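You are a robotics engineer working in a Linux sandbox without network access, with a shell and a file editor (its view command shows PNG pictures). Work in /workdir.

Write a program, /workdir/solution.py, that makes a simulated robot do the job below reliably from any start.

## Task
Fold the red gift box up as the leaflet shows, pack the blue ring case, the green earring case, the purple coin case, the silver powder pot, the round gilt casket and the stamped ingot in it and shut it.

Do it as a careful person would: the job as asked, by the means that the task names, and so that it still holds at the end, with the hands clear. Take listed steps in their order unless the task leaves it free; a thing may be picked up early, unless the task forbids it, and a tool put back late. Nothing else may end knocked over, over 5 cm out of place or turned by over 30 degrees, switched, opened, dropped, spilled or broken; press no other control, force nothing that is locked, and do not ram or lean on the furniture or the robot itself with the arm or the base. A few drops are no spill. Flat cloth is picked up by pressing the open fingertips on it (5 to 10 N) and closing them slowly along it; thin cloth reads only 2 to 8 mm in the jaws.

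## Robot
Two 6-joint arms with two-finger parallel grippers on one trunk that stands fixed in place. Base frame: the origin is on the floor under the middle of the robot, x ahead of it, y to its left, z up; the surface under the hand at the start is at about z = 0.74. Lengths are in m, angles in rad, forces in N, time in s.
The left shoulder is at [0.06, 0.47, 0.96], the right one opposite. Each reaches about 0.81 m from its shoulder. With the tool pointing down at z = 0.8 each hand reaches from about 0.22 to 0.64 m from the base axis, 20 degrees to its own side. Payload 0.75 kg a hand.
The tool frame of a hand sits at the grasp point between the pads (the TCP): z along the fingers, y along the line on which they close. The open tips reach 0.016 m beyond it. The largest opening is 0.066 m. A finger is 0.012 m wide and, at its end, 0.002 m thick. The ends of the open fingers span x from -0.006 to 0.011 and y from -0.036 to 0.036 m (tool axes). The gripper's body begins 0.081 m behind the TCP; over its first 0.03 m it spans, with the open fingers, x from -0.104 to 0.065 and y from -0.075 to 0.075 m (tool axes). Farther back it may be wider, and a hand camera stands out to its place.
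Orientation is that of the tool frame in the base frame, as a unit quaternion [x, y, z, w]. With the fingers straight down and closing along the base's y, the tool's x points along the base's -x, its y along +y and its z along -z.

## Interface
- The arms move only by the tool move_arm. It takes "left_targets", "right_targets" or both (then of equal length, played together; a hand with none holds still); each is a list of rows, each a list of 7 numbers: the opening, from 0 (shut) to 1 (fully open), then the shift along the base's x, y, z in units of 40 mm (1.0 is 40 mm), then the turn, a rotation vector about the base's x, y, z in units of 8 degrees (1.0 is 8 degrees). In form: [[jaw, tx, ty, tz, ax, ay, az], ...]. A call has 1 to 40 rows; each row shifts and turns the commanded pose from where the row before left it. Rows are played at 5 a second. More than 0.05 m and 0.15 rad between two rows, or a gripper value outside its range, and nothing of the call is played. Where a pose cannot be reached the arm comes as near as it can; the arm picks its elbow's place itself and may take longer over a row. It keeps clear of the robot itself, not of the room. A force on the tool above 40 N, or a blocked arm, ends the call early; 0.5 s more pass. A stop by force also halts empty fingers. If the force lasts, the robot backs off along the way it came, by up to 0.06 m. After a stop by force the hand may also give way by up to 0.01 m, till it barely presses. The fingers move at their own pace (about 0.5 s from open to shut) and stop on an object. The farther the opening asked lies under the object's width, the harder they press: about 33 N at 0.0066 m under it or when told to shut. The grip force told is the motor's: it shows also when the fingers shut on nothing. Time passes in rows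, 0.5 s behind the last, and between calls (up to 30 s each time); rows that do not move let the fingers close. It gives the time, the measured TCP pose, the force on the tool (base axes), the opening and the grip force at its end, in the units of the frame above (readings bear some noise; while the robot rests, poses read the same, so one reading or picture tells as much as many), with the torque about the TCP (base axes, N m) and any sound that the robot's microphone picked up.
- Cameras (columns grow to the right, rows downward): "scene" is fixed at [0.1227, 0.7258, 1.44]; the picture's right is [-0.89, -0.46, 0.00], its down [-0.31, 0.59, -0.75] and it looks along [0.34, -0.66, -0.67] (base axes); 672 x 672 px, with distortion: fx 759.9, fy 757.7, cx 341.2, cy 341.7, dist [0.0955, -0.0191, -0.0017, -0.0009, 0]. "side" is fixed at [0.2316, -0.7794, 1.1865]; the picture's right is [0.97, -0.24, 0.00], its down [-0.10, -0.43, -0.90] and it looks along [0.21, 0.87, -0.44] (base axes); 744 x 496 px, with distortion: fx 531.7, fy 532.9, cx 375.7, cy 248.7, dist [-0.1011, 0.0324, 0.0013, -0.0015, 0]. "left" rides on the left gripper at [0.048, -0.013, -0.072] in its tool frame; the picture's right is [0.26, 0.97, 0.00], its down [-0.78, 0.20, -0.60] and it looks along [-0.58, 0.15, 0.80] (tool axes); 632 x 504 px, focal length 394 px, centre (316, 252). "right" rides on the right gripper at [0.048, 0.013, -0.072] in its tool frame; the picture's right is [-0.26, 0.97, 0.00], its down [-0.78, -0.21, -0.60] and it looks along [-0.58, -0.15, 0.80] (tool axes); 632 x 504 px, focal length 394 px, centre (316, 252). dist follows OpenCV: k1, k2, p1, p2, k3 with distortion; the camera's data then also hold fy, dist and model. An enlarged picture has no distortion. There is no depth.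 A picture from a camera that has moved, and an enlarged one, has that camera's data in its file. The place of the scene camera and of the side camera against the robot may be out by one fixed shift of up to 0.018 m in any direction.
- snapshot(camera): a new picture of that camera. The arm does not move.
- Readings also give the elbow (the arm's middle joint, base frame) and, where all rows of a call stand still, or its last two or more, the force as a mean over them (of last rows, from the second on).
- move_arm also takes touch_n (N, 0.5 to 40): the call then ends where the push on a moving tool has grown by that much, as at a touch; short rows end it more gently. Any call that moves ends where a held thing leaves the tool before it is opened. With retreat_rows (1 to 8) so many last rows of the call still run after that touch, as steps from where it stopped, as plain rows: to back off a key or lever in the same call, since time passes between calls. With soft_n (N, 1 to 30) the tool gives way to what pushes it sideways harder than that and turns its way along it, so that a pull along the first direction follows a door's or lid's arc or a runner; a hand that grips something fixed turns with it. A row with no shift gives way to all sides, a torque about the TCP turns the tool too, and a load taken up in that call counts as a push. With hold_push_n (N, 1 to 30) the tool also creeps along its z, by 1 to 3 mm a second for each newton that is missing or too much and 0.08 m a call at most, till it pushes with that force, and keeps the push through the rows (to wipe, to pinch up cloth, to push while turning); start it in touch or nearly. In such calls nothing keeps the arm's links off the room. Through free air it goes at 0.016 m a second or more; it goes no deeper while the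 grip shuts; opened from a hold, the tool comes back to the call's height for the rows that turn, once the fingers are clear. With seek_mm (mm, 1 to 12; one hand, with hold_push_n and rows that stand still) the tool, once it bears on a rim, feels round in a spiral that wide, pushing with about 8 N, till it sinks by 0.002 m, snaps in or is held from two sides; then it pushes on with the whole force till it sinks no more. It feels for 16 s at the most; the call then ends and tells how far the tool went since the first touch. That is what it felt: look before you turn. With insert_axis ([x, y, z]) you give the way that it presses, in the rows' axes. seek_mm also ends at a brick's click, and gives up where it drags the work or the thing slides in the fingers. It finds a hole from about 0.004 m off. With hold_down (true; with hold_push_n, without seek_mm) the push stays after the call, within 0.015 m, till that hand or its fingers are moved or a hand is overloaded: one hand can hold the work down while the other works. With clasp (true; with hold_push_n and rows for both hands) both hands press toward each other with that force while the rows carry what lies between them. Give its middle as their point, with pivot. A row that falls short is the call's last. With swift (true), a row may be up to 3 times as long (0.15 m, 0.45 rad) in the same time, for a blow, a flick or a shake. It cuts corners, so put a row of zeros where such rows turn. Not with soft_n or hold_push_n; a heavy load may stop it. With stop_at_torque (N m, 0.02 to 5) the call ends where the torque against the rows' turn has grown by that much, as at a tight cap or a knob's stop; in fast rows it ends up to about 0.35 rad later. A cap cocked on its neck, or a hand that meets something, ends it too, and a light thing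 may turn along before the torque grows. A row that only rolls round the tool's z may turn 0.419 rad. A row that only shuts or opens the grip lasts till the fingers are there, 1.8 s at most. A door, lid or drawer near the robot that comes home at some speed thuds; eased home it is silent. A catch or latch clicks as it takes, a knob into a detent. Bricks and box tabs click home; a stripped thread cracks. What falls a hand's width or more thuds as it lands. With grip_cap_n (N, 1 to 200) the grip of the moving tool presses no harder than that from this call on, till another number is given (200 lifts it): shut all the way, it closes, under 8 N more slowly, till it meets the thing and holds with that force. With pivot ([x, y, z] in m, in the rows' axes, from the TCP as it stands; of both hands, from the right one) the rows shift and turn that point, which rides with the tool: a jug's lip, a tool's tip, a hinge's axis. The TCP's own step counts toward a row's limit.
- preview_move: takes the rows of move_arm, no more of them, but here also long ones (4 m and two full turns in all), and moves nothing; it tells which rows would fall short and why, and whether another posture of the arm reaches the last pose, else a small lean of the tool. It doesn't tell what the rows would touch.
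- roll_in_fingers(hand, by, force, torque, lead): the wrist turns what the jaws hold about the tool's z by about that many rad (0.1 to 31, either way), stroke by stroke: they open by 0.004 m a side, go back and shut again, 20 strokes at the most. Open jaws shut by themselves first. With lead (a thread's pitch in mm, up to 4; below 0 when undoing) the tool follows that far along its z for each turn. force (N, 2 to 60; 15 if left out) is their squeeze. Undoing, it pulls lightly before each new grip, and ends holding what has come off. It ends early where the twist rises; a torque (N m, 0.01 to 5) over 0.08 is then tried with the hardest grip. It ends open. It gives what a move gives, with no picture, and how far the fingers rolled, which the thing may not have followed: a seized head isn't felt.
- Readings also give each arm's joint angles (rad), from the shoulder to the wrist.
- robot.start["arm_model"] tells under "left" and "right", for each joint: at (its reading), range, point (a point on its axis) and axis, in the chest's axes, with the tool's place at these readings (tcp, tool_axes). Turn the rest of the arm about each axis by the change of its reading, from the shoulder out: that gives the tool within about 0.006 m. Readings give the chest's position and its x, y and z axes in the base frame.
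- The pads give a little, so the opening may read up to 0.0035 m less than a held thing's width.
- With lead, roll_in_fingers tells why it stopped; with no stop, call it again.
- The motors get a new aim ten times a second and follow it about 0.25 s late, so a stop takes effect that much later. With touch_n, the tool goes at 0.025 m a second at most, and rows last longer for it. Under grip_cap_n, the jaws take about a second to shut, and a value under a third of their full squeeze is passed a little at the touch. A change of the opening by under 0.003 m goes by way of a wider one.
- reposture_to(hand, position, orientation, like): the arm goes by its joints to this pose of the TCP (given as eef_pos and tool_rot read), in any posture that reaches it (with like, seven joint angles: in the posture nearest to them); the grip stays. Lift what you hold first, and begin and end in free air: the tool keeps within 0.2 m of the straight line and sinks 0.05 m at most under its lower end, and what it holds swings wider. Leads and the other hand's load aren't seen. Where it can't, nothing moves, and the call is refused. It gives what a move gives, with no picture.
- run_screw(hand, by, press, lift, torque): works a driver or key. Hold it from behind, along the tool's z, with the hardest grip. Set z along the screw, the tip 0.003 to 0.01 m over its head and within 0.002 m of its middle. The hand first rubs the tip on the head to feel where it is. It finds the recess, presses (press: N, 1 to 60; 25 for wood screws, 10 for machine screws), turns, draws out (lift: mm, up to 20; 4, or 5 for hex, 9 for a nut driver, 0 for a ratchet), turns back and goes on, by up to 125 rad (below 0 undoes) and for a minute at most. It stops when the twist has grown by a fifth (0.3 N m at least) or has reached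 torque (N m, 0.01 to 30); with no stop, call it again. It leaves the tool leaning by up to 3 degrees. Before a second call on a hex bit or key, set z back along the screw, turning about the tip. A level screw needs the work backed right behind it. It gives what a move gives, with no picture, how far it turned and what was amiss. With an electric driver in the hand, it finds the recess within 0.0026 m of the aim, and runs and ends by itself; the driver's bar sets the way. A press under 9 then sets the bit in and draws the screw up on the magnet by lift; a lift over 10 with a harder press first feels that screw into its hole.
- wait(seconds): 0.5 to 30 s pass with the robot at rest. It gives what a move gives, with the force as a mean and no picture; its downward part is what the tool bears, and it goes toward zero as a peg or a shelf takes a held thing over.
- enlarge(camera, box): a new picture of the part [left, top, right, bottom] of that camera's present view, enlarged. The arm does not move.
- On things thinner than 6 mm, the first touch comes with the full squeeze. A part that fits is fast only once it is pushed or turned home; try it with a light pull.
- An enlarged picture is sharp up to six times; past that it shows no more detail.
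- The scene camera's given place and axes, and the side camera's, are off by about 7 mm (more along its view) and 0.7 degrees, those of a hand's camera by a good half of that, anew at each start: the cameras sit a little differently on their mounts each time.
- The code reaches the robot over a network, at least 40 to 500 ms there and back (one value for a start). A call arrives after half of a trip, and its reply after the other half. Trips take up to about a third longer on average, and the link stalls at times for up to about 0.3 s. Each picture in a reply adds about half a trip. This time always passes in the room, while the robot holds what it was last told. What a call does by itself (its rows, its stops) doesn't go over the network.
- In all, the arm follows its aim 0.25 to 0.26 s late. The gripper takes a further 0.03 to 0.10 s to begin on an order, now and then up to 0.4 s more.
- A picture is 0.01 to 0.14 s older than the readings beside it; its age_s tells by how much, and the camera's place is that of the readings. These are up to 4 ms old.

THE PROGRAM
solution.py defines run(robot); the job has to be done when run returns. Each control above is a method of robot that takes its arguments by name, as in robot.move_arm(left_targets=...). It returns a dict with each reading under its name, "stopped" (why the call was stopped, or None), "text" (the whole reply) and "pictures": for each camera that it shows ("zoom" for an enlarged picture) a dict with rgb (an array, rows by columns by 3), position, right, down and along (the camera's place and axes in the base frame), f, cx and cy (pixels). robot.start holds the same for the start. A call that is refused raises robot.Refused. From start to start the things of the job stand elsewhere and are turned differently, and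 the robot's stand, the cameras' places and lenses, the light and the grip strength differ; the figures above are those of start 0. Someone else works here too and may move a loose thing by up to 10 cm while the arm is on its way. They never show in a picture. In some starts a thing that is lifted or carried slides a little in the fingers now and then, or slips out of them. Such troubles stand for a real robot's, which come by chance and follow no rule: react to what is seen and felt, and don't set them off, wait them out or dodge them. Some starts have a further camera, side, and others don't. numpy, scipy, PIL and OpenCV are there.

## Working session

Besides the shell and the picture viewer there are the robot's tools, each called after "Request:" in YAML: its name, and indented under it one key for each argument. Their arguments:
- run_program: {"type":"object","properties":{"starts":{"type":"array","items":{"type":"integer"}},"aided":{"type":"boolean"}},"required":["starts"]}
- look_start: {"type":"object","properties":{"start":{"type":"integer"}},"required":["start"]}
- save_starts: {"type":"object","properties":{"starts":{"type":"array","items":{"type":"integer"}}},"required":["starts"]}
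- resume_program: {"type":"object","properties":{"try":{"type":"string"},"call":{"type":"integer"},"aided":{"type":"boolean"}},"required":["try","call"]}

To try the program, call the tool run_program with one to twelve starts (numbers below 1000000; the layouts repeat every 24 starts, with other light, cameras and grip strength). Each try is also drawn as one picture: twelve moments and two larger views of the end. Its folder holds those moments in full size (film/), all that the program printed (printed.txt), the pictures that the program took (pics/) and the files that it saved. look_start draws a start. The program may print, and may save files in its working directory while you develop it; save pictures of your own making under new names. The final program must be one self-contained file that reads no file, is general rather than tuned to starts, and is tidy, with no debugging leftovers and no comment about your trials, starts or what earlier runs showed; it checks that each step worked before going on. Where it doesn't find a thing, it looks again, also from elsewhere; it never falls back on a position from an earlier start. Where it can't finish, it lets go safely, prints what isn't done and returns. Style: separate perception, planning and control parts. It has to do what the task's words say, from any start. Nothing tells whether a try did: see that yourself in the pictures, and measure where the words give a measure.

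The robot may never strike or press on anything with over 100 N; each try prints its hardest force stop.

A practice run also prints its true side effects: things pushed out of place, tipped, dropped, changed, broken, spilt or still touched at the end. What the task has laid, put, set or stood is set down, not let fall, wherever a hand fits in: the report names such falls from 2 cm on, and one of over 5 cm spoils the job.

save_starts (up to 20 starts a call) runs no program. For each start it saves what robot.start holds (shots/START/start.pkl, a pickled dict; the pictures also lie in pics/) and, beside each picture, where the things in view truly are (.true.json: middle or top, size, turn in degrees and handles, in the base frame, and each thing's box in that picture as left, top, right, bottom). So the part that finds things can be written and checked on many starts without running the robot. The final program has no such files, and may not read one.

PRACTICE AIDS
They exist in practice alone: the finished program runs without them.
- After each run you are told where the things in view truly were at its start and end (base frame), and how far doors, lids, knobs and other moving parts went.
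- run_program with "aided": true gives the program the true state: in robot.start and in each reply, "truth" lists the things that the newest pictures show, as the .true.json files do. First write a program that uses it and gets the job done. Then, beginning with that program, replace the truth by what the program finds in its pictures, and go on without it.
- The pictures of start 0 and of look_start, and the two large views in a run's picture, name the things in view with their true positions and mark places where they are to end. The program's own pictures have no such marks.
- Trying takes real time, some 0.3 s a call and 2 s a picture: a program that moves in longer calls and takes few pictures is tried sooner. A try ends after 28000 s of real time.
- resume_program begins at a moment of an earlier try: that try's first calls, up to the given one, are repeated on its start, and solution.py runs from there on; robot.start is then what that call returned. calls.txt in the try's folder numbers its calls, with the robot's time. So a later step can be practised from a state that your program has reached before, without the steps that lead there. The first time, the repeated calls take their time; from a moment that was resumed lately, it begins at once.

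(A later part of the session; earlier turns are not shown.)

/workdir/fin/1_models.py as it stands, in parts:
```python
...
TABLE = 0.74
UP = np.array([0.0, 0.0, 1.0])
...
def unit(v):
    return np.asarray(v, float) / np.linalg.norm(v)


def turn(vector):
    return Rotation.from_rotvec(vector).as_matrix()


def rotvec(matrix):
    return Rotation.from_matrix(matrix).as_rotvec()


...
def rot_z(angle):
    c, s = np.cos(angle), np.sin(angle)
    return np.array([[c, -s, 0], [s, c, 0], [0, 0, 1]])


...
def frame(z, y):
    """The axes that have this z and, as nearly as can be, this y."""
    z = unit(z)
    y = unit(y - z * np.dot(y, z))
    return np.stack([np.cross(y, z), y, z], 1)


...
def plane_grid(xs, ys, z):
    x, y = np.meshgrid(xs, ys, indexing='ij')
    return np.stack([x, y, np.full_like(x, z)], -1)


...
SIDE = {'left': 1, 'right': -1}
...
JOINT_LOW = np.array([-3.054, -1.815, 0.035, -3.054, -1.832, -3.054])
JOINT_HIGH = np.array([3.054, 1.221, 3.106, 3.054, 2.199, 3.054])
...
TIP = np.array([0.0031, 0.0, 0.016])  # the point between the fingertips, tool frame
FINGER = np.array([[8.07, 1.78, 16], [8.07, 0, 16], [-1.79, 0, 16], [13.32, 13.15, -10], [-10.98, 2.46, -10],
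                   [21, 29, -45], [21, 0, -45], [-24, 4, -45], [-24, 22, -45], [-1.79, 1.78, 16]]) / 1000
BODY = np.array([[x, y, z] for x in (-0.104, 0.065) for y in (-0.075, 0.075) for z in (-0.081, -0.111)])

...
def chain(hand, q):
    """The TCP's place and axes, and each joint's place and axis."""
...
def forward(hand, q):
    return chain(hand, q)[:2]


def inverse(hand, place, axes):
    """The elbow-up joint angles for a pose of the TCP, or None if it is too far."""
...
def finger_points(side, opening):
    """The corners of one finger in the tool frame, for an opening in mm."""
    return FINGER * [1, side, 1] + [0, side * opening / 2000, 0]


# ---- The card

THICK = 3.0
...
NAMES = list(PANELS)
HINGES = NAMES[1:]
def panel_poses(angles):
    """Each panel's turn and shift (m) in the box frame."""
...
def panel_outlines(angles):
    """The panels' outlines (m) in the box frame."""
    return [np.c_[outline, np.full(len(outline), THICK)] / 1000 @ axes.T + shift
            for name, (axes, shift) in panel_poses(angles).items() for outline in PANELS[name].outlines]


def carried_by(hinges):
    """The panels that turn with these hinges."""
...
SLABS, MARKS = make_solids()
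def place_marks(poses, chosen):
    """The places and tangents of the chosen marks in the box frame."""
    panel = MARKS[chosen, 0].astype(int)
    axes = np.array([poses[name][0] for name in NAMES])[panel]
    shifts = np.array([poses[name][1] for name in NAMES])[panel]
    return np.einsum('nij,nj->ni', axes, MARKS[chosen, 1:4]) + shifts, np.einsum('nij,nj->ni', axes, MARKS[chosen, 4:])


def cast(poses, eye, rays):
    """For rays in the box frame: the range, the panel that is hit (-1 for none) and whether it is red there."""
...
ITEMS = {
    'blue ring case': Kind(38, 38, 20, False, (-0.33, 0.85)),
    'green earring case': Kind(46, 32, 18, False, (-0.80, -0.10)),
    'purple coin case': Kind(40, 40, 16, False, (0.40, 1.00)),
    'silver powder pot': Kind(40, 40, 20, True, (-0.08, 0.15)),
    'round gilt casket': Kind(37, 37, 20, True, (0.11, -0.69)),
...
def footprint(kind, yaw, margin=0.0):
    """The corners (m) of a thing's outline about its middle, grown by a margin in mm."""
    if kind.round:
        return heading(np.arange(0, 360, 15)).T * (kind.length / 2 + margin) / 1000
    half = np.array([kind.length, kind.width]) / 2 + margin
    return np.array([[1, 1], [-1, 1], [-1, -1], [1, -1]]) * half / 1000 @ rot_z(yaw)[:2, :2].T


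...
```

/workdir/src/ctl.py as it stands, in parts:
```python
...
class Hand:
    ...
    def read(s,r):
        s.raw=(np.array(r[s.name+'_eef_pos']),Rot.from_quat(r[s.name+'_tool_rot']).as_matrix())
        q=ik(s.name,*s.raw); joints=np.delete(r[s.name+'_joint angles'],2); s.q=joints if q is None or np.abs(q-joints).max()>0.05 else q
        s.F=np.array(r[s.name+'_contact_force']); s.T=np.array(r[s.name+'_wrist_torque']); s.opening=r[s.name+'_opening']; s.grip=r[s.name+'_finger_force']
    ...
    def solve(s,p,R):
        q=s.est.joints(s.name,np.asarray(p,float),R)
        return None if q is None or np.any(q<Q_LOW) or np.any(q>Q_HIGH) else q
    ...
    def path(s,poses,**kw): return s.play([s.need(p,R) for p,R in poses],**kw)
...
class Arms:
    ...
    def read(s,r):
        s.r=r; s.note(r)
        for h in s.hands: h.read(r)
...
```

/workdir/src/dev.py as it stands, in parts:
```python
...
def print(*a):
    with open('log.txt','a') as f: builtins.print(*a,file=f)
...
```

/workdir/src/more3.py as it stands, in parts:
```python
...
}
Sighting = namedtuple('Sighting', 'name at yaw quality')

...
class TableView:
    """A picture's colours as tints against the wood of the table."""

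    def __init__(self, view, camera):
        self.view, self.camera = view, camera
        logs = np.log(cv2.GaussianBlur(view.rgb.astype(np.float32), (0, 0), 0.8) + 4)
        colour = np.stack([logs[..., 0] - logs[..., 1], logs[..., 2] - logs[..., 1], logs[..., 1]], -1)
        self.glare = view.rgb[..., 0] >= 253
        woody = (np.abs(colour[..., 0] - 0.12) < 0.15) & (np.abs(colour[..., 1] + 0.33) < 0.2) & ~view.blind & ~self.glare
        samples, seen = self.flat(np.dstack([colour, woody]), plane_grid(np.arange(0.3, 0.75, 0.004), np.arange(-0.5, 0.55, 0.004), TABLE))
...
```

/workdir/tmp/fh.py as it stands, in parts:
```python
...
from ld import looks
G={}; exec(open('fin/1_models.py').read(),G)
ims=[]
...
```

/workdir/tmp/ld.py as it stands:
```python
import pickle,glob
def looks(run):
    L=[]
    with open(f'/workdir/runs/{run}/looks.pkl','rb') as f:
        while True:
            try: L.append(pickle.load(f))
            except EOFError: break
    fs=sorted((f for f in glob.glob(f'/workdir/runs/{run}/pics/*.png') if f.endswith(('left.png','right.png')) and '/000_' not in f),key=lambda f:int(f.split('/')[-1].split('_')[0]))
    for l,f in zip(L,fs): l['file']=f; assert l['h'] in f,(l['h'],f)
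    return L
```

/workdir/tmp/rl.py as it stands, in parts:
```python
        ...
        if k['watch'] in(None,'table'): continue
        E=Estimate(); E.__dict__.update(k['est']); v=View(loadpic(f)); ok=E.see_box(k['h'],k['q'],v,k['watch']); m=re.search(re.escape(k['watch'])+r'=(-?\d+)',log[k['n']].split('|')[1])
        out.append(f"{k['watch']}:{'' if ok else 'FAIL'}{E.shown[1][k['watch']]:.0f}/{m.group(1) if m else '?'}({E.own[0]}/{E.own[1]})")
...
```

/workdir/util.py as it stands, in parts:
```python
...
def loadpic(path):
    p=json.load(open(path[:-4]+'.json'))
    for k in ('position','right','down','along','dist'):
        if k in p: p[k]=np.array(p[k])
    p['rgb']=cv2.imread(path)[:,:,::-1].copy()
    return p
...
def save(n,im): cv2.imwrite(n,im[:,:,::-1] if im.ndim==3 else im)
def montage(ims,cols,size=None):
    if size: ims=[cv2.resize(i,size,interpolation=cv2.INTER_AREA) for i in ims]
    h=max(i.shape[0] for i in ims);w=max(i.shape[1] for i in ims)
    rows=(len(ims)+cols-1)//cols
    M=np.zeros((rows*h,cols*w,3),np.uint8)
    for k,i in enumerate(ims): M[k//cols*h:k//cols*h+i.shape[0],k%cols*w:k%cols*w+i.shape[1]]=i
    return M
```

```bash
cd /workdir && python3 - <<'E'
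s=open('fin/1_models.py').read()
old=s[s.index("FINGER = np.array("):s.index("BODY = ")]
new='''FINGER = np.array([[8.07, 1.78, 16], [8.07, 0, 16], [-1.79, 0, 16], [13.32, 13.15, -10], [-10.98, 2.46, -10],
                   [-1.79, 1.78, 16], [24, 35, -60], [24, 0, -60], [-30, 4, -60], [-30, 28, -60]]) / 1000
'''
s=s.replace(old,new)
s=s.replace('''# ---- The card
''','''def arm_balls(hand, q):
    """Balls (middle, radius) that hold the gripper and the forearm."""
    tcp, tool, places, _ = chain(hand, q)
    gripper = [(tcp - tool[:, 2] * back, size) for back, size in ((0, 0.065), (0.05, 0.09), (0.12, 0.15))]
    return gripper + [(place, 0.08) for place in np.linspace(places[3], places[2], 5)]


# ---- The card
''')
open('fin/1_models.py','w').write(s)
E
cat > fin/2_perception.py <<'E'


# ======================================================================================================================
# Perception
# ======================================================================================================================

def grown(mask, size):
    return cv2.dilate(mask.astype(np.uint8), np.ones((size, size), np.uint8)) > 0


def filled(shape, outlines):
    """A mask of the convex hulls of these outlines, given as (column, row)."""
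    mask = np.zeros(shape, np.float32)
    for points in outlines:
        cv2.fillConvexPoly(mask, cv2.convexHull(np.round(np.clip(points, -4000, 4000) * 16).astype(np.int32)), 1, shift=4)
    return mask


class View:
    """One picture and its lens. A camera pose is (axes, place); the axes' columns are right, down and along."""

    def __init__(self, picture):
        self.rgb = np.asarray(picture['rgb'])
        self.focal = np.array([picture['f'], picture.get('fy') or picture['f']], float)
        self.centre = np.array([picture['cx'], picture['cy']]) - 0.5
        axes = np.stack([picture['right'], picture['down'], picture['along']], 1)
        self.camera = Rotation.from_matrix(axes).as_matrix(), np.array(picture['position'], float)
        if picture.get('dist') is not None:
            self.rgb = cv2.undistort(self.rgb, self.lens(), np.asarray(picture['dist'], float))
        smooth = cv2.GaussianBlur(self.rgb.astype(np.float32), (0, 0), 0.6)
        r, g, b = np.moveaxis(smooth, 2, 0)
        self.redness = r - 1.25 * np.maximum(g, b)
        self.red = (self.redness > 0.14 * r) & (r > 35) & (g < 1.45 * b + 12)
        self.dark = (smooth.max(2) < 105) & (r < 1.35 * g + 4)
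        self.blind = grown(~grown(~self.dark, 9), 17)

    def lens(self, step=1):
        (fx, fy), (cx, cy) = self.focal / step, self.centre / step
        return np.array([[fx, 0, cx], [0, fy, cy], [0, 0, 1]])

    def pixels(self, points, camera):
        local = (np.asarray(points) - camera[1]) @ camera[0]
        return local[..., :2] / np.maximum(local[..., 2:], 1e-3) * self.focal + self.centre

    def rays(self, pixels, camera):
        rays = np.insert((pixels - self.centre) / self.focal, 2, 1, axis=-1) @ camera[0].T
        return rays / np.linalg.norm(rays, axis=-1, keepdims=True)

    def grid(self, step, border=0):
        rows, columns = self.red[::step, ::step].shape
        return np.dstack(np.meshgrid(np.arange(-border, columns + border), np.arange(-border, rows + border))) * step

    def inside(self, pixels):
        return np.all((pixels > 3) & (pixels < np.array(self.red.shape[::-1]) - 4), axis=-1)

    @staticmethod
    def sample(image, pixels):
        pixels = pixels.astype(np.float32)
        return cv2.remap(image.astype(np.float32), pixels[..., 0], pixels[..., 1], cv2.INTER_LINEAR,
                         borderMode=cv2.BORDER_REPLICATE)

    def flat(self, image, points, camera):
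        """The image's values at a grid of points, and which of those are in view."""
        pixels = self.pixels(points, camera)
        return self.sample(image, pixels), self.inside(pixels) & ((points - camera[1]) @ camera[0][:, 2] > 0.02)

    def evidence(self):
        """1 where the picture is red, -1 where it is not, 0 where the robot hides the scene."""
        return np.where(self.blind, 0, np.where(self.red, 1, -1)).astype(np.float32)

    def mask_robot(self, mount, opening, camera, balls):
        """Narrows the blind part down to this hand's fingers and the dark pixels in the other arm's direction."""
        rays, other = self.rays(self.grid(1), camera), np.zeros(self.red.shape, bool)
        for middle, size in balls:
            offset = middle - camera[1]
            other |= rays @ offset > np.sqrt(max(0, offset @ offset - size ** 2))
        fingers = filled(self.red.shape, [self.pixels(finger_points(side, opening), mount) for side in (1, -1)])
        self.blind = self.blind & (other | grown(fingers, 25)) | grown(fingers, 9)


# ---- Finding the card

def find_box(shots, angles, near, reach, yaws):
    """The pose (x, y, yaw) at which the box's silhouette best covers the red in these (view, camera) pairs."""
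    step, half = 0.004, 100
    count = int(reach / step)
    offsets = np.arange(-count - half, count + half + 1) * step
    ground = plane_grid(near[0] + offsets, near[1] + offsets, TABLE + THICK / 1000)
    maps = [np.prod(view.flat(view.evidence(), ground, camera), axis=0).astype(np.float32) for view, camera in shots]
    outlines, best = panel_outlines(angles), (-np.inf, None)
    for yaw in yaws:
        score = 0
        for seen, (_, (_, place)) in zip(maps, shots):
            eye = place - [near[0], near[1], TABLE]
            rays = [outline @ rot_z(yaw).T - eye for outline in outlines]
            shadows = [eye + r * (eye[2] - THICK / 1000) / np.maximum(-r[:, 2:], 0.01) for r in rays]
            shape = filled((2 * half + 1,) * 2, [shadow[:, 1::-1] / step + half for shadow in shadows])
            score = score + cv2.matchTemplate(seen, shape, cv2.TM_CCORR)
        if score.max() > best[0]:
            cell = np.array(np.unravel_index(score.argmax(), score.shape))
            best = score.max(), np.r_[near[:2] + (cell - count) * step, yaw]
    return best[1]


def edge_normals(view, camera, places, tangents):
    """The pixels of points on edges, the edges' normals there, and the pixels that a metre of edge takes up."""
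    pixels = view.pixels(places, camera)
    along = (view.pixels(places + 1e-4 * tangents, camera) - pixels) * 1e4
    scale = np.linalg.norm(along, axis=1)
    return pixels, along[:, ::-1] * [1, -1] / (scale[:, None] + 1e-9), scale


def outline(view, camera, poses, panels=NAMES):
    """The marks that should show as a border of red, with their pixels and outward normals. Box frame."""
    marks = np.flatnonzero(np.isin(MARKS[:, 0], [NAMES.index(name) for name in panels]))
    places, tangents = place_marks(poses, marks)
    pixels, normals, scale = edge_normals(view, camera, places, tangents)
    slot = (MARKS[marks, 0] == 0) & (MARKS[marks, 2] < 0) & (np.abs(MARKS[marks, 1]) < 0.09)
    spaced = marks // 2 * 0.618 % 1 < scale / 1500
    keep = view.inside(pixels) & ((places - camera[1]) @ camera[0][:, 2] > 0.02) & spaced & ~slot
    marks, places, pixels, normals = marks[keep], places[keep], pixels[keep], normals[keep]
    probes = pixels + np.array([-1.7, -0.4, 0.4, 1.7])[:, None, None] * normals
    ranges, hit, red = (v.reshape(4, -1) for v in cast(poses, camera[1], view.rays(probes.reshape(-1, 2), camera)))
    beyond = ranges[1:3] - np.linalg.norm(places - camera[1], axis=1)
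    visible = np.any((hit[1:3] == MARKS[marks, 0]) & (np.abs(beyond) < 0.003), 0) & np.all(beyond > -0.012, 0)
    sense = np.array([1, 1, -1, -1]) @ red / 2
    keep = visible & (np.abs(sense) == 1)
    return marks[keep], pixels[keep], (normals * sense[:, None])[keep]


def find_edges(view, pixels, normals, reach, blind):
    """The offset along each normal to the nearest strong fall of redness, and whether there is one."""
    steps = np.arange(-reach - 2, reach + 2.01, 0.5)
    lines = pixels[:, None] + steps[None, :, None] * normals[:, None]
    redness = view.sample(view.redness, lines)
    fall, offsets, middles = redness[:, :-4] - redness[:, 4:], steps[2:-2], lines[:, 2:-2]
    peak = (view.sample(view.red, lines)[:, :-4] > 0.5) & view.inside(middles) & (view.sample(blind, middles) == 0)
    peak &= (fall >= np.roll(fall, 1, 1)) & (fall > np.roll(fall, -1, 1)) & (fall > 0.4 * np.maximum(redness[:, :-4], 25))
    peak[:, [0, -1]] = False
    nearest = np.where(peak, np.abs(offsets), np.inf).argmin(1).clip(1, len(offsets) - 2)
    before, at, after = (fall[np.arange(len(pixels)), nearest + k] for k in (-1, 0, 1))
    return offsets[nearest] + np.clip((before - after) / np.minimum(before - 2 * at + after, -1e-6), -1, 1) / 4, peak.any(1)


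def support(view, camera, angles, panels=NAMES):
    """How many marks of these panels lie on an edge in the picture, and how many should."""
    poses = panel_poses(angles)
    marks, pixels, normals = outline(view, camera, poses, panels)
    if len(marks) == 0:
        return 0, 0
    offsets, found = find_edges(view, pixels, normals, 4, view.blind)
    slack = np.maximum(1.3, 0.0006 * view.focal[0] / np.linalg.norm(place_marks(poses, marks)[0] - camera[1], axis=1))
    return np.sum(found & (np.abs(offsets) < slack)), np.sum(found | (view.sample(view.blind, pixels[None])[0] == 0))


def mismatch(view, camera, angles):
    """The shares of the box's red that the picture lacks and that it has to spare, of the box's area in view."""
    pixels, seen = view.grid(8), view.evidence()[::8, ::8]
    _, hit, red = (v.reshape(seen.shape) for v in cast(panel_poses(angles), camera[1], view.rays(pixels, camera).reshape(-1, 3)))
    area = max(1, np.sum((hit >= 0) & (seen != 0)))
    return np.sum(red & (seen < 0)) / area, np.sum((hit < 0) & grown(hit >= 0, 11) & (seen > 0)) / area


def match_card(view, camera, angles, reach):
    """Pairs the card's outline with edges in the picture. Gives the misfit as a function of camera and angles."""
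    marks, pixels, normals = outline(view, camera, panel_poses(angles))
    if len(marks):
        offsets, found = find_edges(view, pixels, normals, reach, view.blind)
        marks, pixels, normals = marks[found], (pixels + offsets[:, None] * normals)[found], normals[found]
    return lambda eye, folds: np.sum((view.pixels(place_marks(panel_poses(folds), marks)[0], eye) - pixels) * normals, 1)


def coarse_turn(view, camera, angles):
    """The small turn of the camera that lays the model's red best over the picture's."""
    step, border = 4, 24
    seen, pixels = view.evidence()[::step, ::step], view.grid(step, border)
    red = cast(panel_poses(angles), camera[1], view.rays(pixels, camera).reshape(-1, 3))[2]
    model = cv2.GaussianBlur(red.reshape(pixels.shape[:2]).astype(np.float32), (0, 0), 1)
    lens = view.lens(step)
    wider = lens + [[0, 0, border], [0, 0, border], [0, 0, 0]]

    def score(degrees):
        warp = wider @ turn(np.radians(degrees)) @ np.linalg.inv(lens)
        turned = cv2.warpPerspective(model, warp, seen.shape[::-1], flags=cv2.INTER_LINEAR | cv2.WARP_INVERSE_MAP)
        return np.sum(seen * turned) - 0.3 * degrees @ degrees

    best = np.zeros(3)
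    for stride in np.repeat([3.5, 1.75, 0.9, 0.45], 2):
        best = max((best + stride * (np.array(way) - 1) for way in np.ndindex(3, 3, 3)), key=score)
    return np.radians(best)


def search_card(view, camera, angles, options, shift, yaw):
    """The likeliest few (camera, angles) among shifts and turns of the box and the options for its hinges."""
    axes, eye = camera
    step = max(0.003, shift / 6)
    blur = step * view.focal[0] * max(0.3, -axes[2, 2]) / max(eye[2], 0.1) / 2
    seen = np.pad(cv2.GaussianBlur(view.evidence(), (0, 0), blur)[1:-1, 1:-1], 1)
    known = ~grown(np.pad(view.blind[1:-1, 1:-1], 1, constant_values=True), 7)
    middle = (eye - axes[:, 2] * eye[2] / min(axes[2, 2], -0.3)) * [1, 1, 0]
    shifts = np.arange(-shift, shift + 1e-6, step)
    moves = np.stack(np.meshgrid(shifts, shifts, np.linspace(-yaw, yaw, 7)), -1).reshape(-1, 3)
    turns = Rotation.from_rotvec(moves * UP).as_matrix()
    all_axes, eyes = turns @ axes, turns @ (eye - middle) + middle + moves * [1, 1, 0]

    def score(folds, panels):
        poses = panel_poses(folds)
        marks, _, normals = (v[::2] for v in outline(view, camera, poses, panels))
        if len(marks) == 0:
            return np.zeros(len(moves))
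        pixels = view.pixels(place_marks(poses, marks)[0], (all_axes, eyes[:, None]))
        contrast = view.sample(seen, pixels - 1.2 * blur * normals) - view.sample(seen, pixels + 1.2 * blur * normals)
        return np.sum(view.sample(known, pixels) * (contrast / 2 - 0.2), 1)

    moving = carried_by(options[0])
    fixed = score(angles, set(NAMES) - set(moving)) - 2 * np.sum((moves / [shift, shift, yaw]) ** 2, 1)
    totals = [fixed + score({**angles, **option}, moving) for option in options]
    chosen = []
    for k in sorted(range(len(options)), key=lambda k: -totals[k].max()):
        if len(chosen) < 3 and all(any(abs(a - options[other][h]) > 10 for h, a in options[k].items()) for other in chosen):
            chosen.append(k)
    return [((all_axes[totals[k].argmax()], eyes[totals[k].argmax()]), {**angles, **options[k]}) for k in chosen]


# ---- Finding the fingers

def finger_outline(view, mount, opening):
    """Points on the fingers' edges (tool frame), with their pixels and inward normals."""
    places, tangents, middles = [], [], []
    for side in (-1, 1):
        corners = finger_points(side, opening)
        for start, end in corners[[[0, 3], [1, 2], [2, 4]]]:
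            places += list(start + (end - start) * np.linspace(0.12, 0.88, 10)[:, None])
            tangents += [unit(end - start)] * 10
            middles += [[0.003, side * (opening / 2000 + 0.002), 0.004]] * 10
    places = np.array(places)
    pixels, normals, _ = edge_normals(view, mount, places, np.array(tangents))
    return places, pixels, normals * np.sign(np.sum((view.pixels(middles, mount) - pixels) * normals, 1))[:, None]


def match_fingers(view, mount, opening, reach):
    """Pairs the fingers' edges with edges against red. Gives the misfit as a function of the camera's mount."""
    places, pixels, normals = finger_outline(view, mount, opening)
    offsets, found = find_edges(view, pixels, normals, reach, np.zeros_like(view.blind))
    pixels = pixels + offsets[:, None] * normals
    found &= view.sample(view.blind, (pixels + 7 * normals)[None])[0] > 0
    return lambda other: np.sum((view.pixels(places[found], other) - pixels[found]) * normals[found], 1)


def finger_shift(view, mount, opening):
    """The shift of the camera that best lays the fingers on the dark parts of the picture."""
    places, _, normals = finger_outline(view, mount, opening)
    dark = cv2.GaussianBlur(view.dark.astype(np.float32), (0, 0), 3)
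    steps = np.arange(-0.012, 0.0121, 0.0015)
    shifts = np.stack(np.meshgrid(steps, steps, steps[::2]), -1).reshape(-1, 3) @ mount[0].T
    pixels = view.pixels(places - shifts[:, None], mount)
    return shifts[np.sum(view.sample(dark, pixels + 4 * normals) - view.sample(dark, pixels - 4 * normals), 1).argmax()]


# ---- The filter

def robust_fit(match, mean, spread, start, reaches):
    """Fits values with a normal prior to picture edges, pairing anew within each reach. Gives mean and covariance."""
    root = np.linalg.cholesky(spread)
    white = np.linalg.solve(root, start - mean)
    for reach in reaches:
        values = mean + root @ white
        misfit = match(values, reach)
        errors = misfit(values)
        slopes = np.stack([(misfit(values + column * 1e-3) - errors) * 1e3 for column in root.T], 1)
        change = np.zeros(len(mean))
        for _ in range(6):
            left = errors + slopes @ change
            weights = 0.25 / (1 + (left / (0.3 * reach)) ** 2) ** 2
            curvature = slopes.T @ (slopes * weights[:, None]) + np.eye(len(mean))
            change = change - np.linalg.solve(curvature, slopes.T @ (weights * left) + change + white)
        white = white + change
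    return mean + root @ white, root @ np.linalg.inv(curvature) @ root.T


class Estimate:
    """A Kalman filter over both arms' calibration, the box's pose and its hinge angles.

    An arm's calibration is six joint offsets, its camera's turn and shift, and a shift of the whole arm.
    """
    ARM = {'left': slice(0, 15), 'right': slice(15, 30)}
    BOX, FOLDS = slice(30, 33), slice(33, None)

    def __init__(self):
        arm = [0.015, 0.01, 0.01, 0.05, 0.03, 0.04] + [0.008] * 3 + [0.004] * 6
        self.x = np.zeros(33 + len(HINGES))
        self.cov = np.diag(np.r_[arm, arm, 0.015, 0.015, 0.05, [0.05] * len(HINGES)] ** 2)
        self.posture = {}
        self.fingers_seen = set()
        self.box_seen = dict.fromkeys(SIDE, 0)
        self.doubt = np.zeros(2)

    @property
    def box(self):
        return self.x[self.BOX].copy()

    @property
    def angles(self):
        return dict(zip(HINGES, self.x[self.FOLDS]))

    def at(self, x, y, z=0.0):
        """A place of the box frame (mm) in the base frame."""
        return np.r_[self.box[:2], TABLE] + self.way(x, y, z) / 1000

    def way(self, x, y, z=0.0):
        """A direction of the box frame in the base frame."""
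        return rot_z(self.box[2]) @ [x, y, z]

    def tool(self, hand, q, x=None):
        arm = (self.x if x is None else x)[self.ARM[hand]]
        place, axes = forward(hand, q + arm[:6])
        return place + arm[12:], axes

    def tips(self, hand, q):
        place, axes = self.tool(hand, q)
        return place + axes @ TIP, axes

    def joints(self, hand, tips, axes):
        """The joint readings at which the fingertips have this pose, or None if they cannot have it."""
        arm = self.x[self.ARM[hand]]
        q = inverse(hand, tips - axes @ TIP - arm[12:], axes)
        return None if q is None or np.any((q - arm[:6] < JOINT_LOW) | (q - arm[:6] > JOINT_HIGH)) else q - arm[:6]

    def mount(self, hand, x=None):
        """The hand camera's pose in the tool frame."""
        arm, side = (self.x if x is None else x)[self.ARM[hand]], SIDE[hand]
        axes = frame([-0.5766, 0.1527 * side, 0.8026], np.array([-0.7758, 0.2056 * side, -0.5965]))
        return axes @ turn(arm[6:9]), np.array([0.048, -0.013 * side, -0.072]) + arm[9:12]

    def camera(self, hand, q, x=None):
        (place, axes), (mount_axes, mount_place) = self.tool(hand, q, x), self.mount(hand, x)
        return axes @ mount_axes, place + axes @ mount_place

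    def expect(self, hinge, angle, spread):
        """Forgets what was known of a hinge and takes this guess."""
        k = 33 + HINGES.index(hinge)
        self.x[k], self.cov[k, :], self.cov[:, k] = angle, 0, 0
        self.cov[k, k] = spread ** 2

    def disturb(self, shift, yaw, to=None):
        """Allows for the box having moved by about so much, from where it was or from a new guess."""
        if to is not None:
            self.x[self.BOX] = to
        self.cov[self.BOX, self.BOX] += np.diag([shift, shift, np.radians(yaw)]) ** 2
        self.doubt = np.hypot(self.doubt, [shift, np.radians(yaw)])

    def _predict(self, measure, noise, x):
        values = measure(x)
        slopes = np.stack([(measure(x + step) - values) * 1e6 for step in np.eye(len(x)) * 1e-6], 1)
        return values, slopes, slopes @ self.cov @ slopes.T + np.diag(noise) ** 2

    def _correct(self, measure, noise, prior, posterior):
        """Takes in what a fit has learnt about the measured values: the step from its prior to its posterior."""
        gained = np.linalg.inv(posterior[1]) - np.linalg.inv(prior[1])
        pull, x = np.linalg.solve(posterior[1], posterior[0] - prior[0]), self.x
        for _ in range(3):
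            values, slopes, spread = self._predict(measure, noise, x)
            gain = self.cov @ slopes.T @ np.linalg.inv(spread)
            narrowed = np.linalg.inv(gained + np.linalg.inv(spread))
            x = self.x + gain @ narrowed @ (pull - gained @ (values + slopes @ (self.x - x) - prior[0]))
        cov = self.cov - gain @ (spread - narrowed) @ gain.T
        self.x, self.cov = x, (cov + cov.T) / 2

    def see_fingers(self, hand, view, opening):
        """Corrects the camera's mount by where the fingers show in its picture."""
        axes, place = self.mount(hand)
        noise = [0.001] * 3 + [0.0002] * 3

        def measure(x):
            other_axes, other_place = self.mount(hand, x)
            return np.r_[rotvec(axes.T @ other_axes), other_place]

        def match(values, reach):
            misfit = match_fingers(view, (axes @ turn(values[:3]), values[3:]), opening, reach)
            return lambda v: misfit((axes @ turn(v[:3]), v[3:]))

        mean, _, spread = self._predict(measure, noise, self.x)
        if hand in self.fingers_seen:
            fit = robust_fit(match, mean, spread, mean, (6, 3, 2))
        else:
            start = mean + np.r_[0, 0, 0, finger_shift(view, (axes, place), opening)]
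            fit = robust_fit(match, mean, spread, start, (9, 6, 4, 3, 2))
        if np.sum(np.abs(match(fit[0], 2)(fit[0])) < 1.2) >= 30:
            self._correct(measure, noise, (mean, spread), fit)
            self.fingers_seen.add(hand)

    def relative(self, hand, q, x):
        """The hand camera's pose in the box frame."""
        (axes, place), (box_x, box_y, yaw) = self.camera(hand, q, x), x[self.BOX]
        return rot_z(-yaw) @ axes, rot_z(-yaw) @ (place - [box_x, box_y, TABLE])

    def see_box(self, hand, q, view, options=None):
        """Corrects the estimate by a picture of the box and tells whether the picture bears it out.

        Options are guesses at the angles of the hinges that have just been worked, to choose among.
        """
        play = np.arange(self.ARM[hand].stop - 3, self.ARM[hand].stop)
        self.cov[play, play] += min(1.0, np.linalg.norm(q - self.posture.get(hand, q))) * 0.0007 ** 2
        self.posture[hand] = q
        camera = self.relative(hand, q, self.x)
        noise = [0.003] * 3 + [0.0006] * 3 + [0.03] * len(HINGES)

        def joined(other, angles):
            return np.r_[rotvec(camera[0].T @ other[0]), other[1], [angles[name] for name in HINGES]]

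        def split(values):
            return (camera[0] @ turn(values[:3]), values[3:6]), dict(zip(HINGES, values[6:]))

        def measure(x):
            return joined(self.relative(hand, q, x), dict(zip(HINGES, x[self.FOLDS])))

        def match(values, reach):
            misfit = match_card(view, *split(values), reach)
            return lambda v: misfit(*split(v))

        mean, _, spread = self._predict(measure, noise, self.x)
        starts = [(mean, (14, 9, 6, 4, 3, 2))]
        if self.box_seen[hand] < 3:
            turned = camera[0] @ turn(coarse_turn(view, camera, self.angles)), camera[1]
            starts.append((joined(turned, self.angles), (24, 16, 12, 9, 6, 4, 3, 2)))
        elif options or self.doubt[0] > 0.002:
            found = search_card(view, camera, self.angles, options or [{}], *np.maximum([0.006, 0.03], 3 * self.doubt))
            starts = [(joined(*guess), (10, 6, 3, 2)) for guess in found]
        fits = [robust_fit(match, mean, spread, start, reaches) for start, reaches in starts]
        fit = max(fits, key=lambda f: np.dot(support(view, *split(f[0])), [1, -0.5]))
        if not borne_out(view, *split(fit[0]), carried_by(options[0]) if options else None):
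            return False
        self._correct(measure, noise, (mean, spread), fit)
        self.doubt = np.zeros(2)
        self.box_seen[hand] += 1
        return True


def borne_out(view, camera, angles, watched):
    """Whether the picture shows the box so, and the watched panels in particular."""
    hits, sought = support(view, camera, angles)
    lacking, spare = mismatch(view, camera, angles)
    if hits < max(20, 0.55 * sought + 6) or lacking > 0.3 or spare > 0.08:
        return False
    hits, sought = support(view, camera, angles, watched or NAMES)
    return hits >= max(8, 0.55 * sought)


# ---- The table and the things on it

Sighting = namedtuple('Sighting', 'name at yaw quality')


class TableView:
    """A picture's colours as tints against the wood of the table."""

    def __init__(self, view, camera):
        self.view, self.camera = view, camera
        logs = np.log(cv2.GaussianBlur(view.rgb.astype(np.float32), (0, 0), 0.8) + 4)
        colour = np.dstack([logs[..., 0] - logs[..., 1], logs[..., 2] - logs[..., 1], logs[..., 1]])
        self.glare = view.rgb[..., 0] >= 253
        woody = (np.abs(colour[..., 0] - 0.12) < 0.15) & (np.abs(colour[..., 1] + 0.33) < 0.2) & ~view.blind & ~self.glare
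        ground = plane_grid(np.arange(0.3, 0.75, 0.004), np.arange(-0.5, 0.55, 0.004), TABLE)
        samples, seen = view.flat(np.dstack([colour, woody]), ground, camera)
        samples = samples[seen & (samples[..., 3] > 0.99)]
        colour = colour - (np.median(samples[:, :3], 0) if len(samples) > 50 else [0.12, -0.28, 5.15])
        self.tint, self.shade = colour[..., :2], colour[..., 2]
        self.wood = (np.linalg.norm(self.tint, axis=-1) < 0.085) & (self.shade > -0.6) | self.glare & (self.tint[..., 0] < 0.2)

    def likeness(self, kind):
        """For each pixel: 1 where it has the thing's colour, -1 where it has not, 0 where that cannot be told."""
        size = np.linalg.norm(kind.tint)
        along = self.tint @ kind.tint / size
        fits = np.abs(self.tint @ [-kind.tint[1], kind.tint[0]]) / size < 0.06 + 0.4 * along
        pale = size < 0.3
        if pale:
            fits &= (self.shade > -0.6) & (along < 0.5) & ~self.view.blind
        like = np.where(fits, np.clip(4 * along / size - 2, -1, 1), -1)
        hidden = self.view.blind & (like < 0) & (self.shade < -0.8)
        return np.where(hidden | self.glare & pale, 0, like).astype(np.float32)

    def fit(self, name, like, near, floor):
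        """The best place of a thing's silhouette within 2 cm of near. The work is done on a millimetre grid."""
        kind, reach, half = ITEMS[name], 20, 45
        steps = np.arange(-reach - half, reach + half + 1) / 1000
        middle = np.r_[near, floor + kind.height / 2000]
        layers, seen = self.view.flat(np.dstack([like, self.wood | self.view.red]),
                                      plane_grid(near[0] + steps, near[1] + steps, middle[2]), self.camera)
        evidence, ground = layers[..., 0] * seen, layers[..., 1] * seen
        eye, rise, fits = self.camera[1] - middle, kind.height * 0.00038, []
        for yaw in np.radians([0] if kind.round else np.arange(0, 90 if kind.length == kind.width else 180, 3)):
            corners = [eye[:2] + (footprint(kind, yaw, -0.9) - eye[:2]) * eye[2] / (eye[2] - z) for z in (-rise, rise)]
            shape = filled((2 * half + 1,) * 2, [np.vstack(corners)[:, ::-1] * 1000 + half])
            scores = cv2.GaussianBlur(cv2.matchTemplate(evidence, shape, cv2.TM_CCORR), (0, 0), 0.8) / shape.sum()
            fits.append((scores.max(), np.unravel_index(scores.argmax(), scores.shape), yaw, shape))
        score, (i, j), yaw, shape = max(fits, key=lambda f: f[0])
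        window = np.s_[i:i + 2 * half + 1, j:j + 2 * half + 1]
        rim = cv2.dilate(shape, cv2.getStructuringElement(cv2.MORPH_ELLIPSE, (17, 17))) > shape
        spill = np.clip(evidence[window][rim], 0, 1).sum() / shape.sum()
        quality = score - spill - max(0, 0.6 - ground[window][rim].mean())
        return Sighting(name, near + (np.array([i, j]) - reach) / 1000, yaw, quality)

    def find(self, name, near=(0.53, 0.04), reach=(0.29, 0.62), floor=TABLE):
        """The likeliest sighting of a thing within reach of near, or None."""
        kind = ITEMS[name]
        like = self.likeness(kind)
        xs, ys = (np.arange(middle - span, middle + span, 0.003) for middle, span in zip(near, reach))
        grid = plane_grid(xs, ys, floor + kind.height / 2000)
        evidence = np.prod(self.view.flat(np.clip(like, 0, 1), grid, self.camera), axis=0).astype(np.float32)
        blobs = cv2.GaussianBlur(evidence, (0, 0), 3.5) - cv2.GaussianBlur(evidence, (0, 0), 11)
        steep = np.linalg.norm(grid[..., :2] - self.camera[1][:2], axis=-1) < 1.6 * (self.camera[1][2] - TABLE)
        peaks = np.argwhere((blobs == cv2.dilate(blobs, np.ones((13, 13)))) & (blobs > 0.25) & steep)
        twins = [other for other in ITEMS if ITEMS[other].tint == kind.tint]
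        found = [max((self.fit(twin, like, grid[i, j, :2], floor) for twin in twins), key=lambda s: s.quality)
                 for i, j in sorted(peaks, key=lambda peak: -blobs[tuple(peak)])[:4]]
        return max((s for s in found if s.name == name and s.quality > 0.55), key=lambda s: s.quality, default=None)

    def step_up(self, ground):
        """For a grid on the table's plane: how much it looks like an edge with wood beyond it, in +x."""
        colour, seen = self.view.flat(np.dstack([self.view.rgb, self.view.red]), ground, self.camera)
        logs, seen = np.log(colour[..., :3] + 8), seen & (colour[..., 3] < 0.1)
        near, far = logs[:-6], logs[6:]
        wood = (far[..., 0] - far[..., 2] > 0.12) & (far[..., 1] > np.log(75))
        return np.pad(np.clip((far - near) @ [2, 0.5, -1.5], 0, 0.6) * wood * seen[:-6] * seen[6:], ((3, 3), (0, 0)))


class Table:
    """What is known of the table: its near edge, where it is bare, and where the things to pack lie."""
    GRID = plane_grid(np.arange(0.2, 0.8, 0.005), np.arange(-0.6, 0.65, 0.005), TABLE)

    def __init__(self):
        self.items = {}
        self.votes = np.zeros(self.GRID.shape[:2])
        self.strip = plane_grid(np.arange(0.235, 0.385, 0.001), np.arange(-0.46, 0.46, 0.004), TABLE)
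        self.steps = np.zeros(len(self.strip))

    @property
    def edge(self):
        return self.strip[np.convolve(self.steps, np.ones(5), 'same').argmax(), 0, 0]

    def take(self, sight, names):
        """Takes in a picture, looking for these things."""
        self.steps += sight.step_up(self.strip).sum(1)
        wood = np.where(sight.view.blind | sight.glare, 0, np.where(sight.wood, 1, -0.5))
        self.votes += np.prod(sight.view.flat(wood, self.GRID, sight.camera), axis=0)
        for name in names:
            found = sight.find(name)
            if found is None:
                continue
            rivals = [s for s in self.items.values() if s.name == name or np.linalg.norm(s.at - found.at) < 0.025]
            if all(found.quality > s.quality for s in rivals):
                self.items = {s.name: s for s in self.items.values() if all(s is not rival for rival in rivals)}
                self.items[name] = found

    def room(self):
        """For each cell of the grid: how far the bare wood reaches round it."""
        bare = cv2.medianBlur((self.votes > 0).astype(np.uint8), 5) & (self.GRID[..., 0] > self.edge)
        return cv2.distanceTransform(bare, cv2.DIST_L2, 5) * 0.005
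E
cat > tmp/nl.py <<'E'
# new library, offline
import sys,glob; sys.path[:0]=['/workdir','/workdir/tmp']
for f in sorted(glob.glob('/workdir/fin/[1-9]_*.py')): exec(compile(open(f).read(),f,'exec'))
from util import load,truth,loadpic,save,montage
np.set_printoptions(precision=3,suppress=True,linewidth=200)
def old_est(d):
    E=Estimate(); E.x=d['x'].copy(); E.cov=d['P'].copy(); E.posture=dict(d['last']); E.fingers_seen=set(d['fingers']); E.box_seen=dict(d['views']); E.doubt=np.array(d['loose']); return E
NEW={'fear+':'front ear+','fear-':'front ear-','bear+':'back ear+','bear-':'back ear-'}
def overlay(v,cam,ang):
    im=v.rgb.copy(); im[v.blind]=im[v.blind]//2+np.array([0,0,90],np.uint8)
    for p in outline(v,cam,panel_poses(ang))[1]: cv2.circle(im,tuple(np.round(p*16).astype(int).tolist()),20,(0,255,255),-1,cv2.LINE_AA,4)
    return im
E
cat > tmp/rl2.py <<'E'
from nl import *
from ld import looks
import time,re,json
_b=borne_out; last={}
def borne_out(view,camera,angles,watched):
    last.update(cam=camera,ang=angles,s=support(view,camera,angles),m=mismatch(view,camera,angles),w=support(view,camera,angles,watched) if watched else None); return _b(view,camera,angles,watched)
for run in sys.argv[1:]:
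    L=looks(run); log={int(l.split()[0][1:]):l for l in open(f'runs/{run}/log.txt') if ' look ' in l}; out=[]; t0=time.time(); qs={}; bad=[]
    for k in L:
        qs[k['h']]=k['q']
        if k['watch'] in('table','item') or k['n'] not in log: continue
        E=old_est(k['est']); v=View(loadpic(k['file'])); h=k['h']; E.see_fingers(h,v,k['opening']*1000); o='left' if h=='right' else 'right'
        if h in E.fingers_seen: v.mask_robot(E.mount(h),k['opening']*1000,E.camera(h,k['q']),[(E.at(0,0,50),0.2)] if 0 else [(E.at(25,-150,50) if h=='left' else E.at(25,200,50),0.15)])
        w=NEW.get(k['watch'],k['watch']); ok=E.see_box(h,k['q'],v,[{w:a} for a in range(0,126,7)] if w else None); was='True' in log[k['n']]
        m=re.search(re.escape(k['watch'] or 'xx')+r'=(-?\d+)',log[k['n']].split('|')[1])
        txt=f"{k['n']}{'' if was else '(was bad)'}:{'' if ok else 'FAIL'}{last['s'][0]}/{last['s'][1]},{last['m'][0]*100:.0f},{last['m'][1]*100:.0f}"+(f" {w}{last['ang'][w]:.0f}/{m.group(1) if m else '?'}({last['w'][0]}/{last['w'][1]})" if w else '')
        if not ok or not was or last['s'][0]<0.8*last['s'][1] or last['m'][0]>0.05 or last['m'][1]>0.02 or (w and m and abs(last['ang'][w]-int(m.group(1)))>2.5): out.append(txt)
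        if not ok: im=overlay(v,last['cam'],last['ang']); cv2.putText(im,run+' '+txt,(4,16),0,0.5,(255,255,0),1); save(f'tmp/bad_{run}_{k["n"]}.jpg',im)
    print(run,len(L),f'{time.time()-t0:.0f}s',' | '.join(out))
E
rm -f tmp/bad_*; (python3 tmp/rl2.py 022_start5 022_start0 022_start20 & python3 tmp/rl2.py 022_start2 022_start8 022_start9; wait)
```

```text
Traceback (most recent call last):
  File "/workdir/tmp/rl2.py", line 16, in <module>
    txt=f"{k['n']}{'' if was else '(was bad)'}:{'' if ok else 'FAIL'}{last['s'][0]}/{last['s'][1]},{last['m'][0]*100:.0f},{last['m'][1]*100:.0f}"+(f" {w}{last['ang'][w]:.0f}/{m.group(1) if m else '?'}({last['w'][0]}/{last['w'][1]})" if w else '')
                                                                      ~~~~^^^^^
KeyError: 's'
Traceback (most recent call last):
  File "/workdir/tmp/rl2.py", line 16, in <module>
    txt=f"{k['n']}{'' if was else '(was bad)'}:{'' if ok else 'FAIL'}{last['s'][0]}/{last['s'][1]},{last['m'][0]*100:.0f},{last['m'][1]*100:.0f}"+(f" {w}{last['ang'][w]:.0f}/{m.group(1) if m else '?'}({last['w'][0]}/{last['w'][1]})" if w else '')
                                                                      ~~~~^^^^^
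KeyError: 's'
```

```bash
cd /workdir && sed -i 's/^for run in sys.argv\[1:\]:/import nl; nl.borne_out=borne_out\nfor run in sys.argv[1:]:/' tmp/rl2.py && export OMP_NUM_THREADS=1 OPENBLAS_NUM_THREADS=1; (python3 tmp/rl2.py 022_start5 022_start0 022_start20 & python3 tmp/rl2.py 022_start2 022_start8 022_start9; wait)
```

```text
022_start2 45 62s 5:119/142,0,5 | 8:132/157,0,6 | 11:142/165,0,2 | 29(was bad):FAIL7/161,37,7 | 31:131/141,0,3 | 34:100/101,0,3 | 40:100/102,0,2 side-4/4(59/61) | 46:84/86,0,3 side-25/24(51/53) | 58(was bad):60/71,1,0 side-76/74(28/38) | 173:53/56,0,0 inner6/14(46/48)
022_start8 62 70s 5:127/165,0,1 | 7:137/150,0,6 | 8:100/137,0,1 | 29:130/155,0,3 | 30:123/158,0,3 | 60(was bad):FAIL45/121,3,1 | 94(was bad):55/63,0,0 side+40/37(34/40) | 102(was bad):FAIL5/130,9,17 | 103:132/132,0,3 | 112(was bad):FAIL23/85,5,0 side+92/38(18/63) | 120(was bad):FAIL0/82,31,24 | 121:79/80,0,6 | 137(was bad):FAIL0/84,35,22 | 138:67/69,0,4 | 154(was bad):FAIL1/89,35,21 | 155:68/70,0,3 | 171(was bad):FAIL0/92,35,21 | 172:75/75,0,2 | 188(was bad):FAIL0/106,30,19 | 195(was bad):66/66,0,1 | 200(was bad):FAIL142/143,0,1 back ear--1/-1(4/4) | 216(was bad):FAIL0/125,56,14 | 223(was bad):47/49,1,4 | 228(was bad):105/110,0,2 front ear--1/-1(9/9) | 229:105/110,0,3
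022_start9 49 62s 4:136/157,0,4 | 7:154/178,0,6 | 29:131/153,0,4 | 33:108/111,0,2 | 74:101/130,0,2 side-90/90(64/93) | 83:109/140,0,2 | 107(was bad):55/67,0,0 side+39/36(37/49) | 174:55/62,0,2 | 201:55/58,0,0 inner7/16(46/48) | 240(was bad):FAIL38/73,1,1 | 241(was bad):FAIL37/70,1,1
022_start5 65 87s 160:52/55,0,0 inner9/20(46/48) | 216(was bad):76/109,1,1 | 217(was bad):77/110,0,2 | 223(was bad):87/116,0,1 wing-24/26(23/32) | 236(was bad):35/40,0,0 wing-117/117(23/23) | 243(was bad):FAIL22/117,0,15 | 244:75/114,1,0 | 252:95/125,1,0 wing+19/18(32/32) | 258:91/121,0,0 wing+43/41(28/28) | 264:75/113,1,0 wing+91/91(23/24) | 300(was bad):82/116,3,0 | 316(was bad):178/208,1,1
022_start0 45 59s 4:114/134,0,3 | 5:138/172,0,2 | 7:FAIL135/158,0,9 | 13:127/161,0,1 | 29:121/148,0,3 | 30:167/191,0,2 | 185:50/52,0,0 inner10/21(46/48)
022_start20 48 56s 5:145/162,0,3 | 7:153/164,0,2 | 11:105/169,1,1 | 57(was bad):FAIL27/28,0,0 side-124/111(4/4) | 67(was bad):FAIL42/123,1,12 | 112:FAIL32/77,3,0 side+96/71(25/54) | 148:93/126,1,0 back ear-89/88(23/24) | 150:103/130,0,5 | 163:135/145,0,2 | 174:106/145,1,3 front ear-89/90(26/26) | 176:96/119,0,3 | 193:54/56,0,0 inner10/20(46/48) | 229(was bad):FAIL39/86,2,1 | 230(was bad):FAIL39/83,3,1
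```

```bash
cd /workdir && python3 -c "
from util import *
fs=['022_start20_112','022_start20_229','022_start9_240','022_start8_60','022_start8_112','022_start0_7']
save('tmp/m.png',montage([cv2.imread(f'tmp/bad_{f}.jpg')[:,:,::-1] for f in fs],3))"; grep -E "^#(10[5-9]|11[0-5]) " runs/022_start20/log.txt | cut -c1-200;  grep -E "^#(229|230) " runs/022_start20/log.txt | cut -c1-250
```

```text
#105 look l True (49, 50, 1.2) (24, 24) B[0.3953 0.0545 4.7] side+=52 side-=84 fear-=-5 bear-=-4 | side+=52 B[0.392, 0.05, 0.741],5,t0
#107 land l e[-4.0 -2.2 -0.7] r[0.0 0.7 -0.2] F[-7 5 16] o65.9 g0 | side+=52 B[0.392, 0.05, 0.741],5,t0
#108 wrap a31->146,18 l e[11.4 0.4 6.6] r[-0.1 -3.0 -0.2] F[2 -2 4] o14.0 g0 | side+=122 B[0.39, 0.05, 0.741],5,t0
#109 wrap a31->146,18 r e[3.9 1.1 1.4] r[-0.1 -0.3 -0.1] F[4 2 -0] o66.1 g0 | side+=111 B[0.371, 0.049, 0.742],5,t0
#109 wrap a31->146,18 l e[5.5 2.5 -0.4] r[1.0 -0.9 -0.2] F[1 1 18] o14.3 g0 | side+=111 B[0.371, 0.049, 0.742],5,t0
#110 dwell4 l e[5.7 2.4 -0.4] r[0.8 -0.8 -0.1] F[-1 3 18] o14.6 g0 | side+=110 B[0.371, 0.049, 0.742],5,t0
#112 look l True (54, 57, 11.8) (31, 32) B[0.3724 0.0537 4.8] side+=72 bear+=-6 side-=84 fear-=-5 bear-=-4 | side+=71 B[0.367, 0.049, 0.741],5,t0
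#229 look r False (41, 87, 2.0)  B[0.4048 -0.0563 0.7] front=7 top=58 inner=15 side+=87 fear+=89 bear+=88 side-=84 fear-=89 bear-=88 | bear+=88 bear-=88 inner=15 side+=87 top=58 side-=84 B[0.406, -0.061, 0.741],2,t0
#230 look r False (38, 85, 1.4)  B[0.4048 -0.0563 0.7] front=7 top=58 inner=15 side+=87 fear+=89 bear+=88 side-=84 fear-=89 bear-=88 | bear+=88 bear-=88 inner=15 side+=87 top=58 side-=84 B[0.406, -0.061, 0.741],2,t0
```

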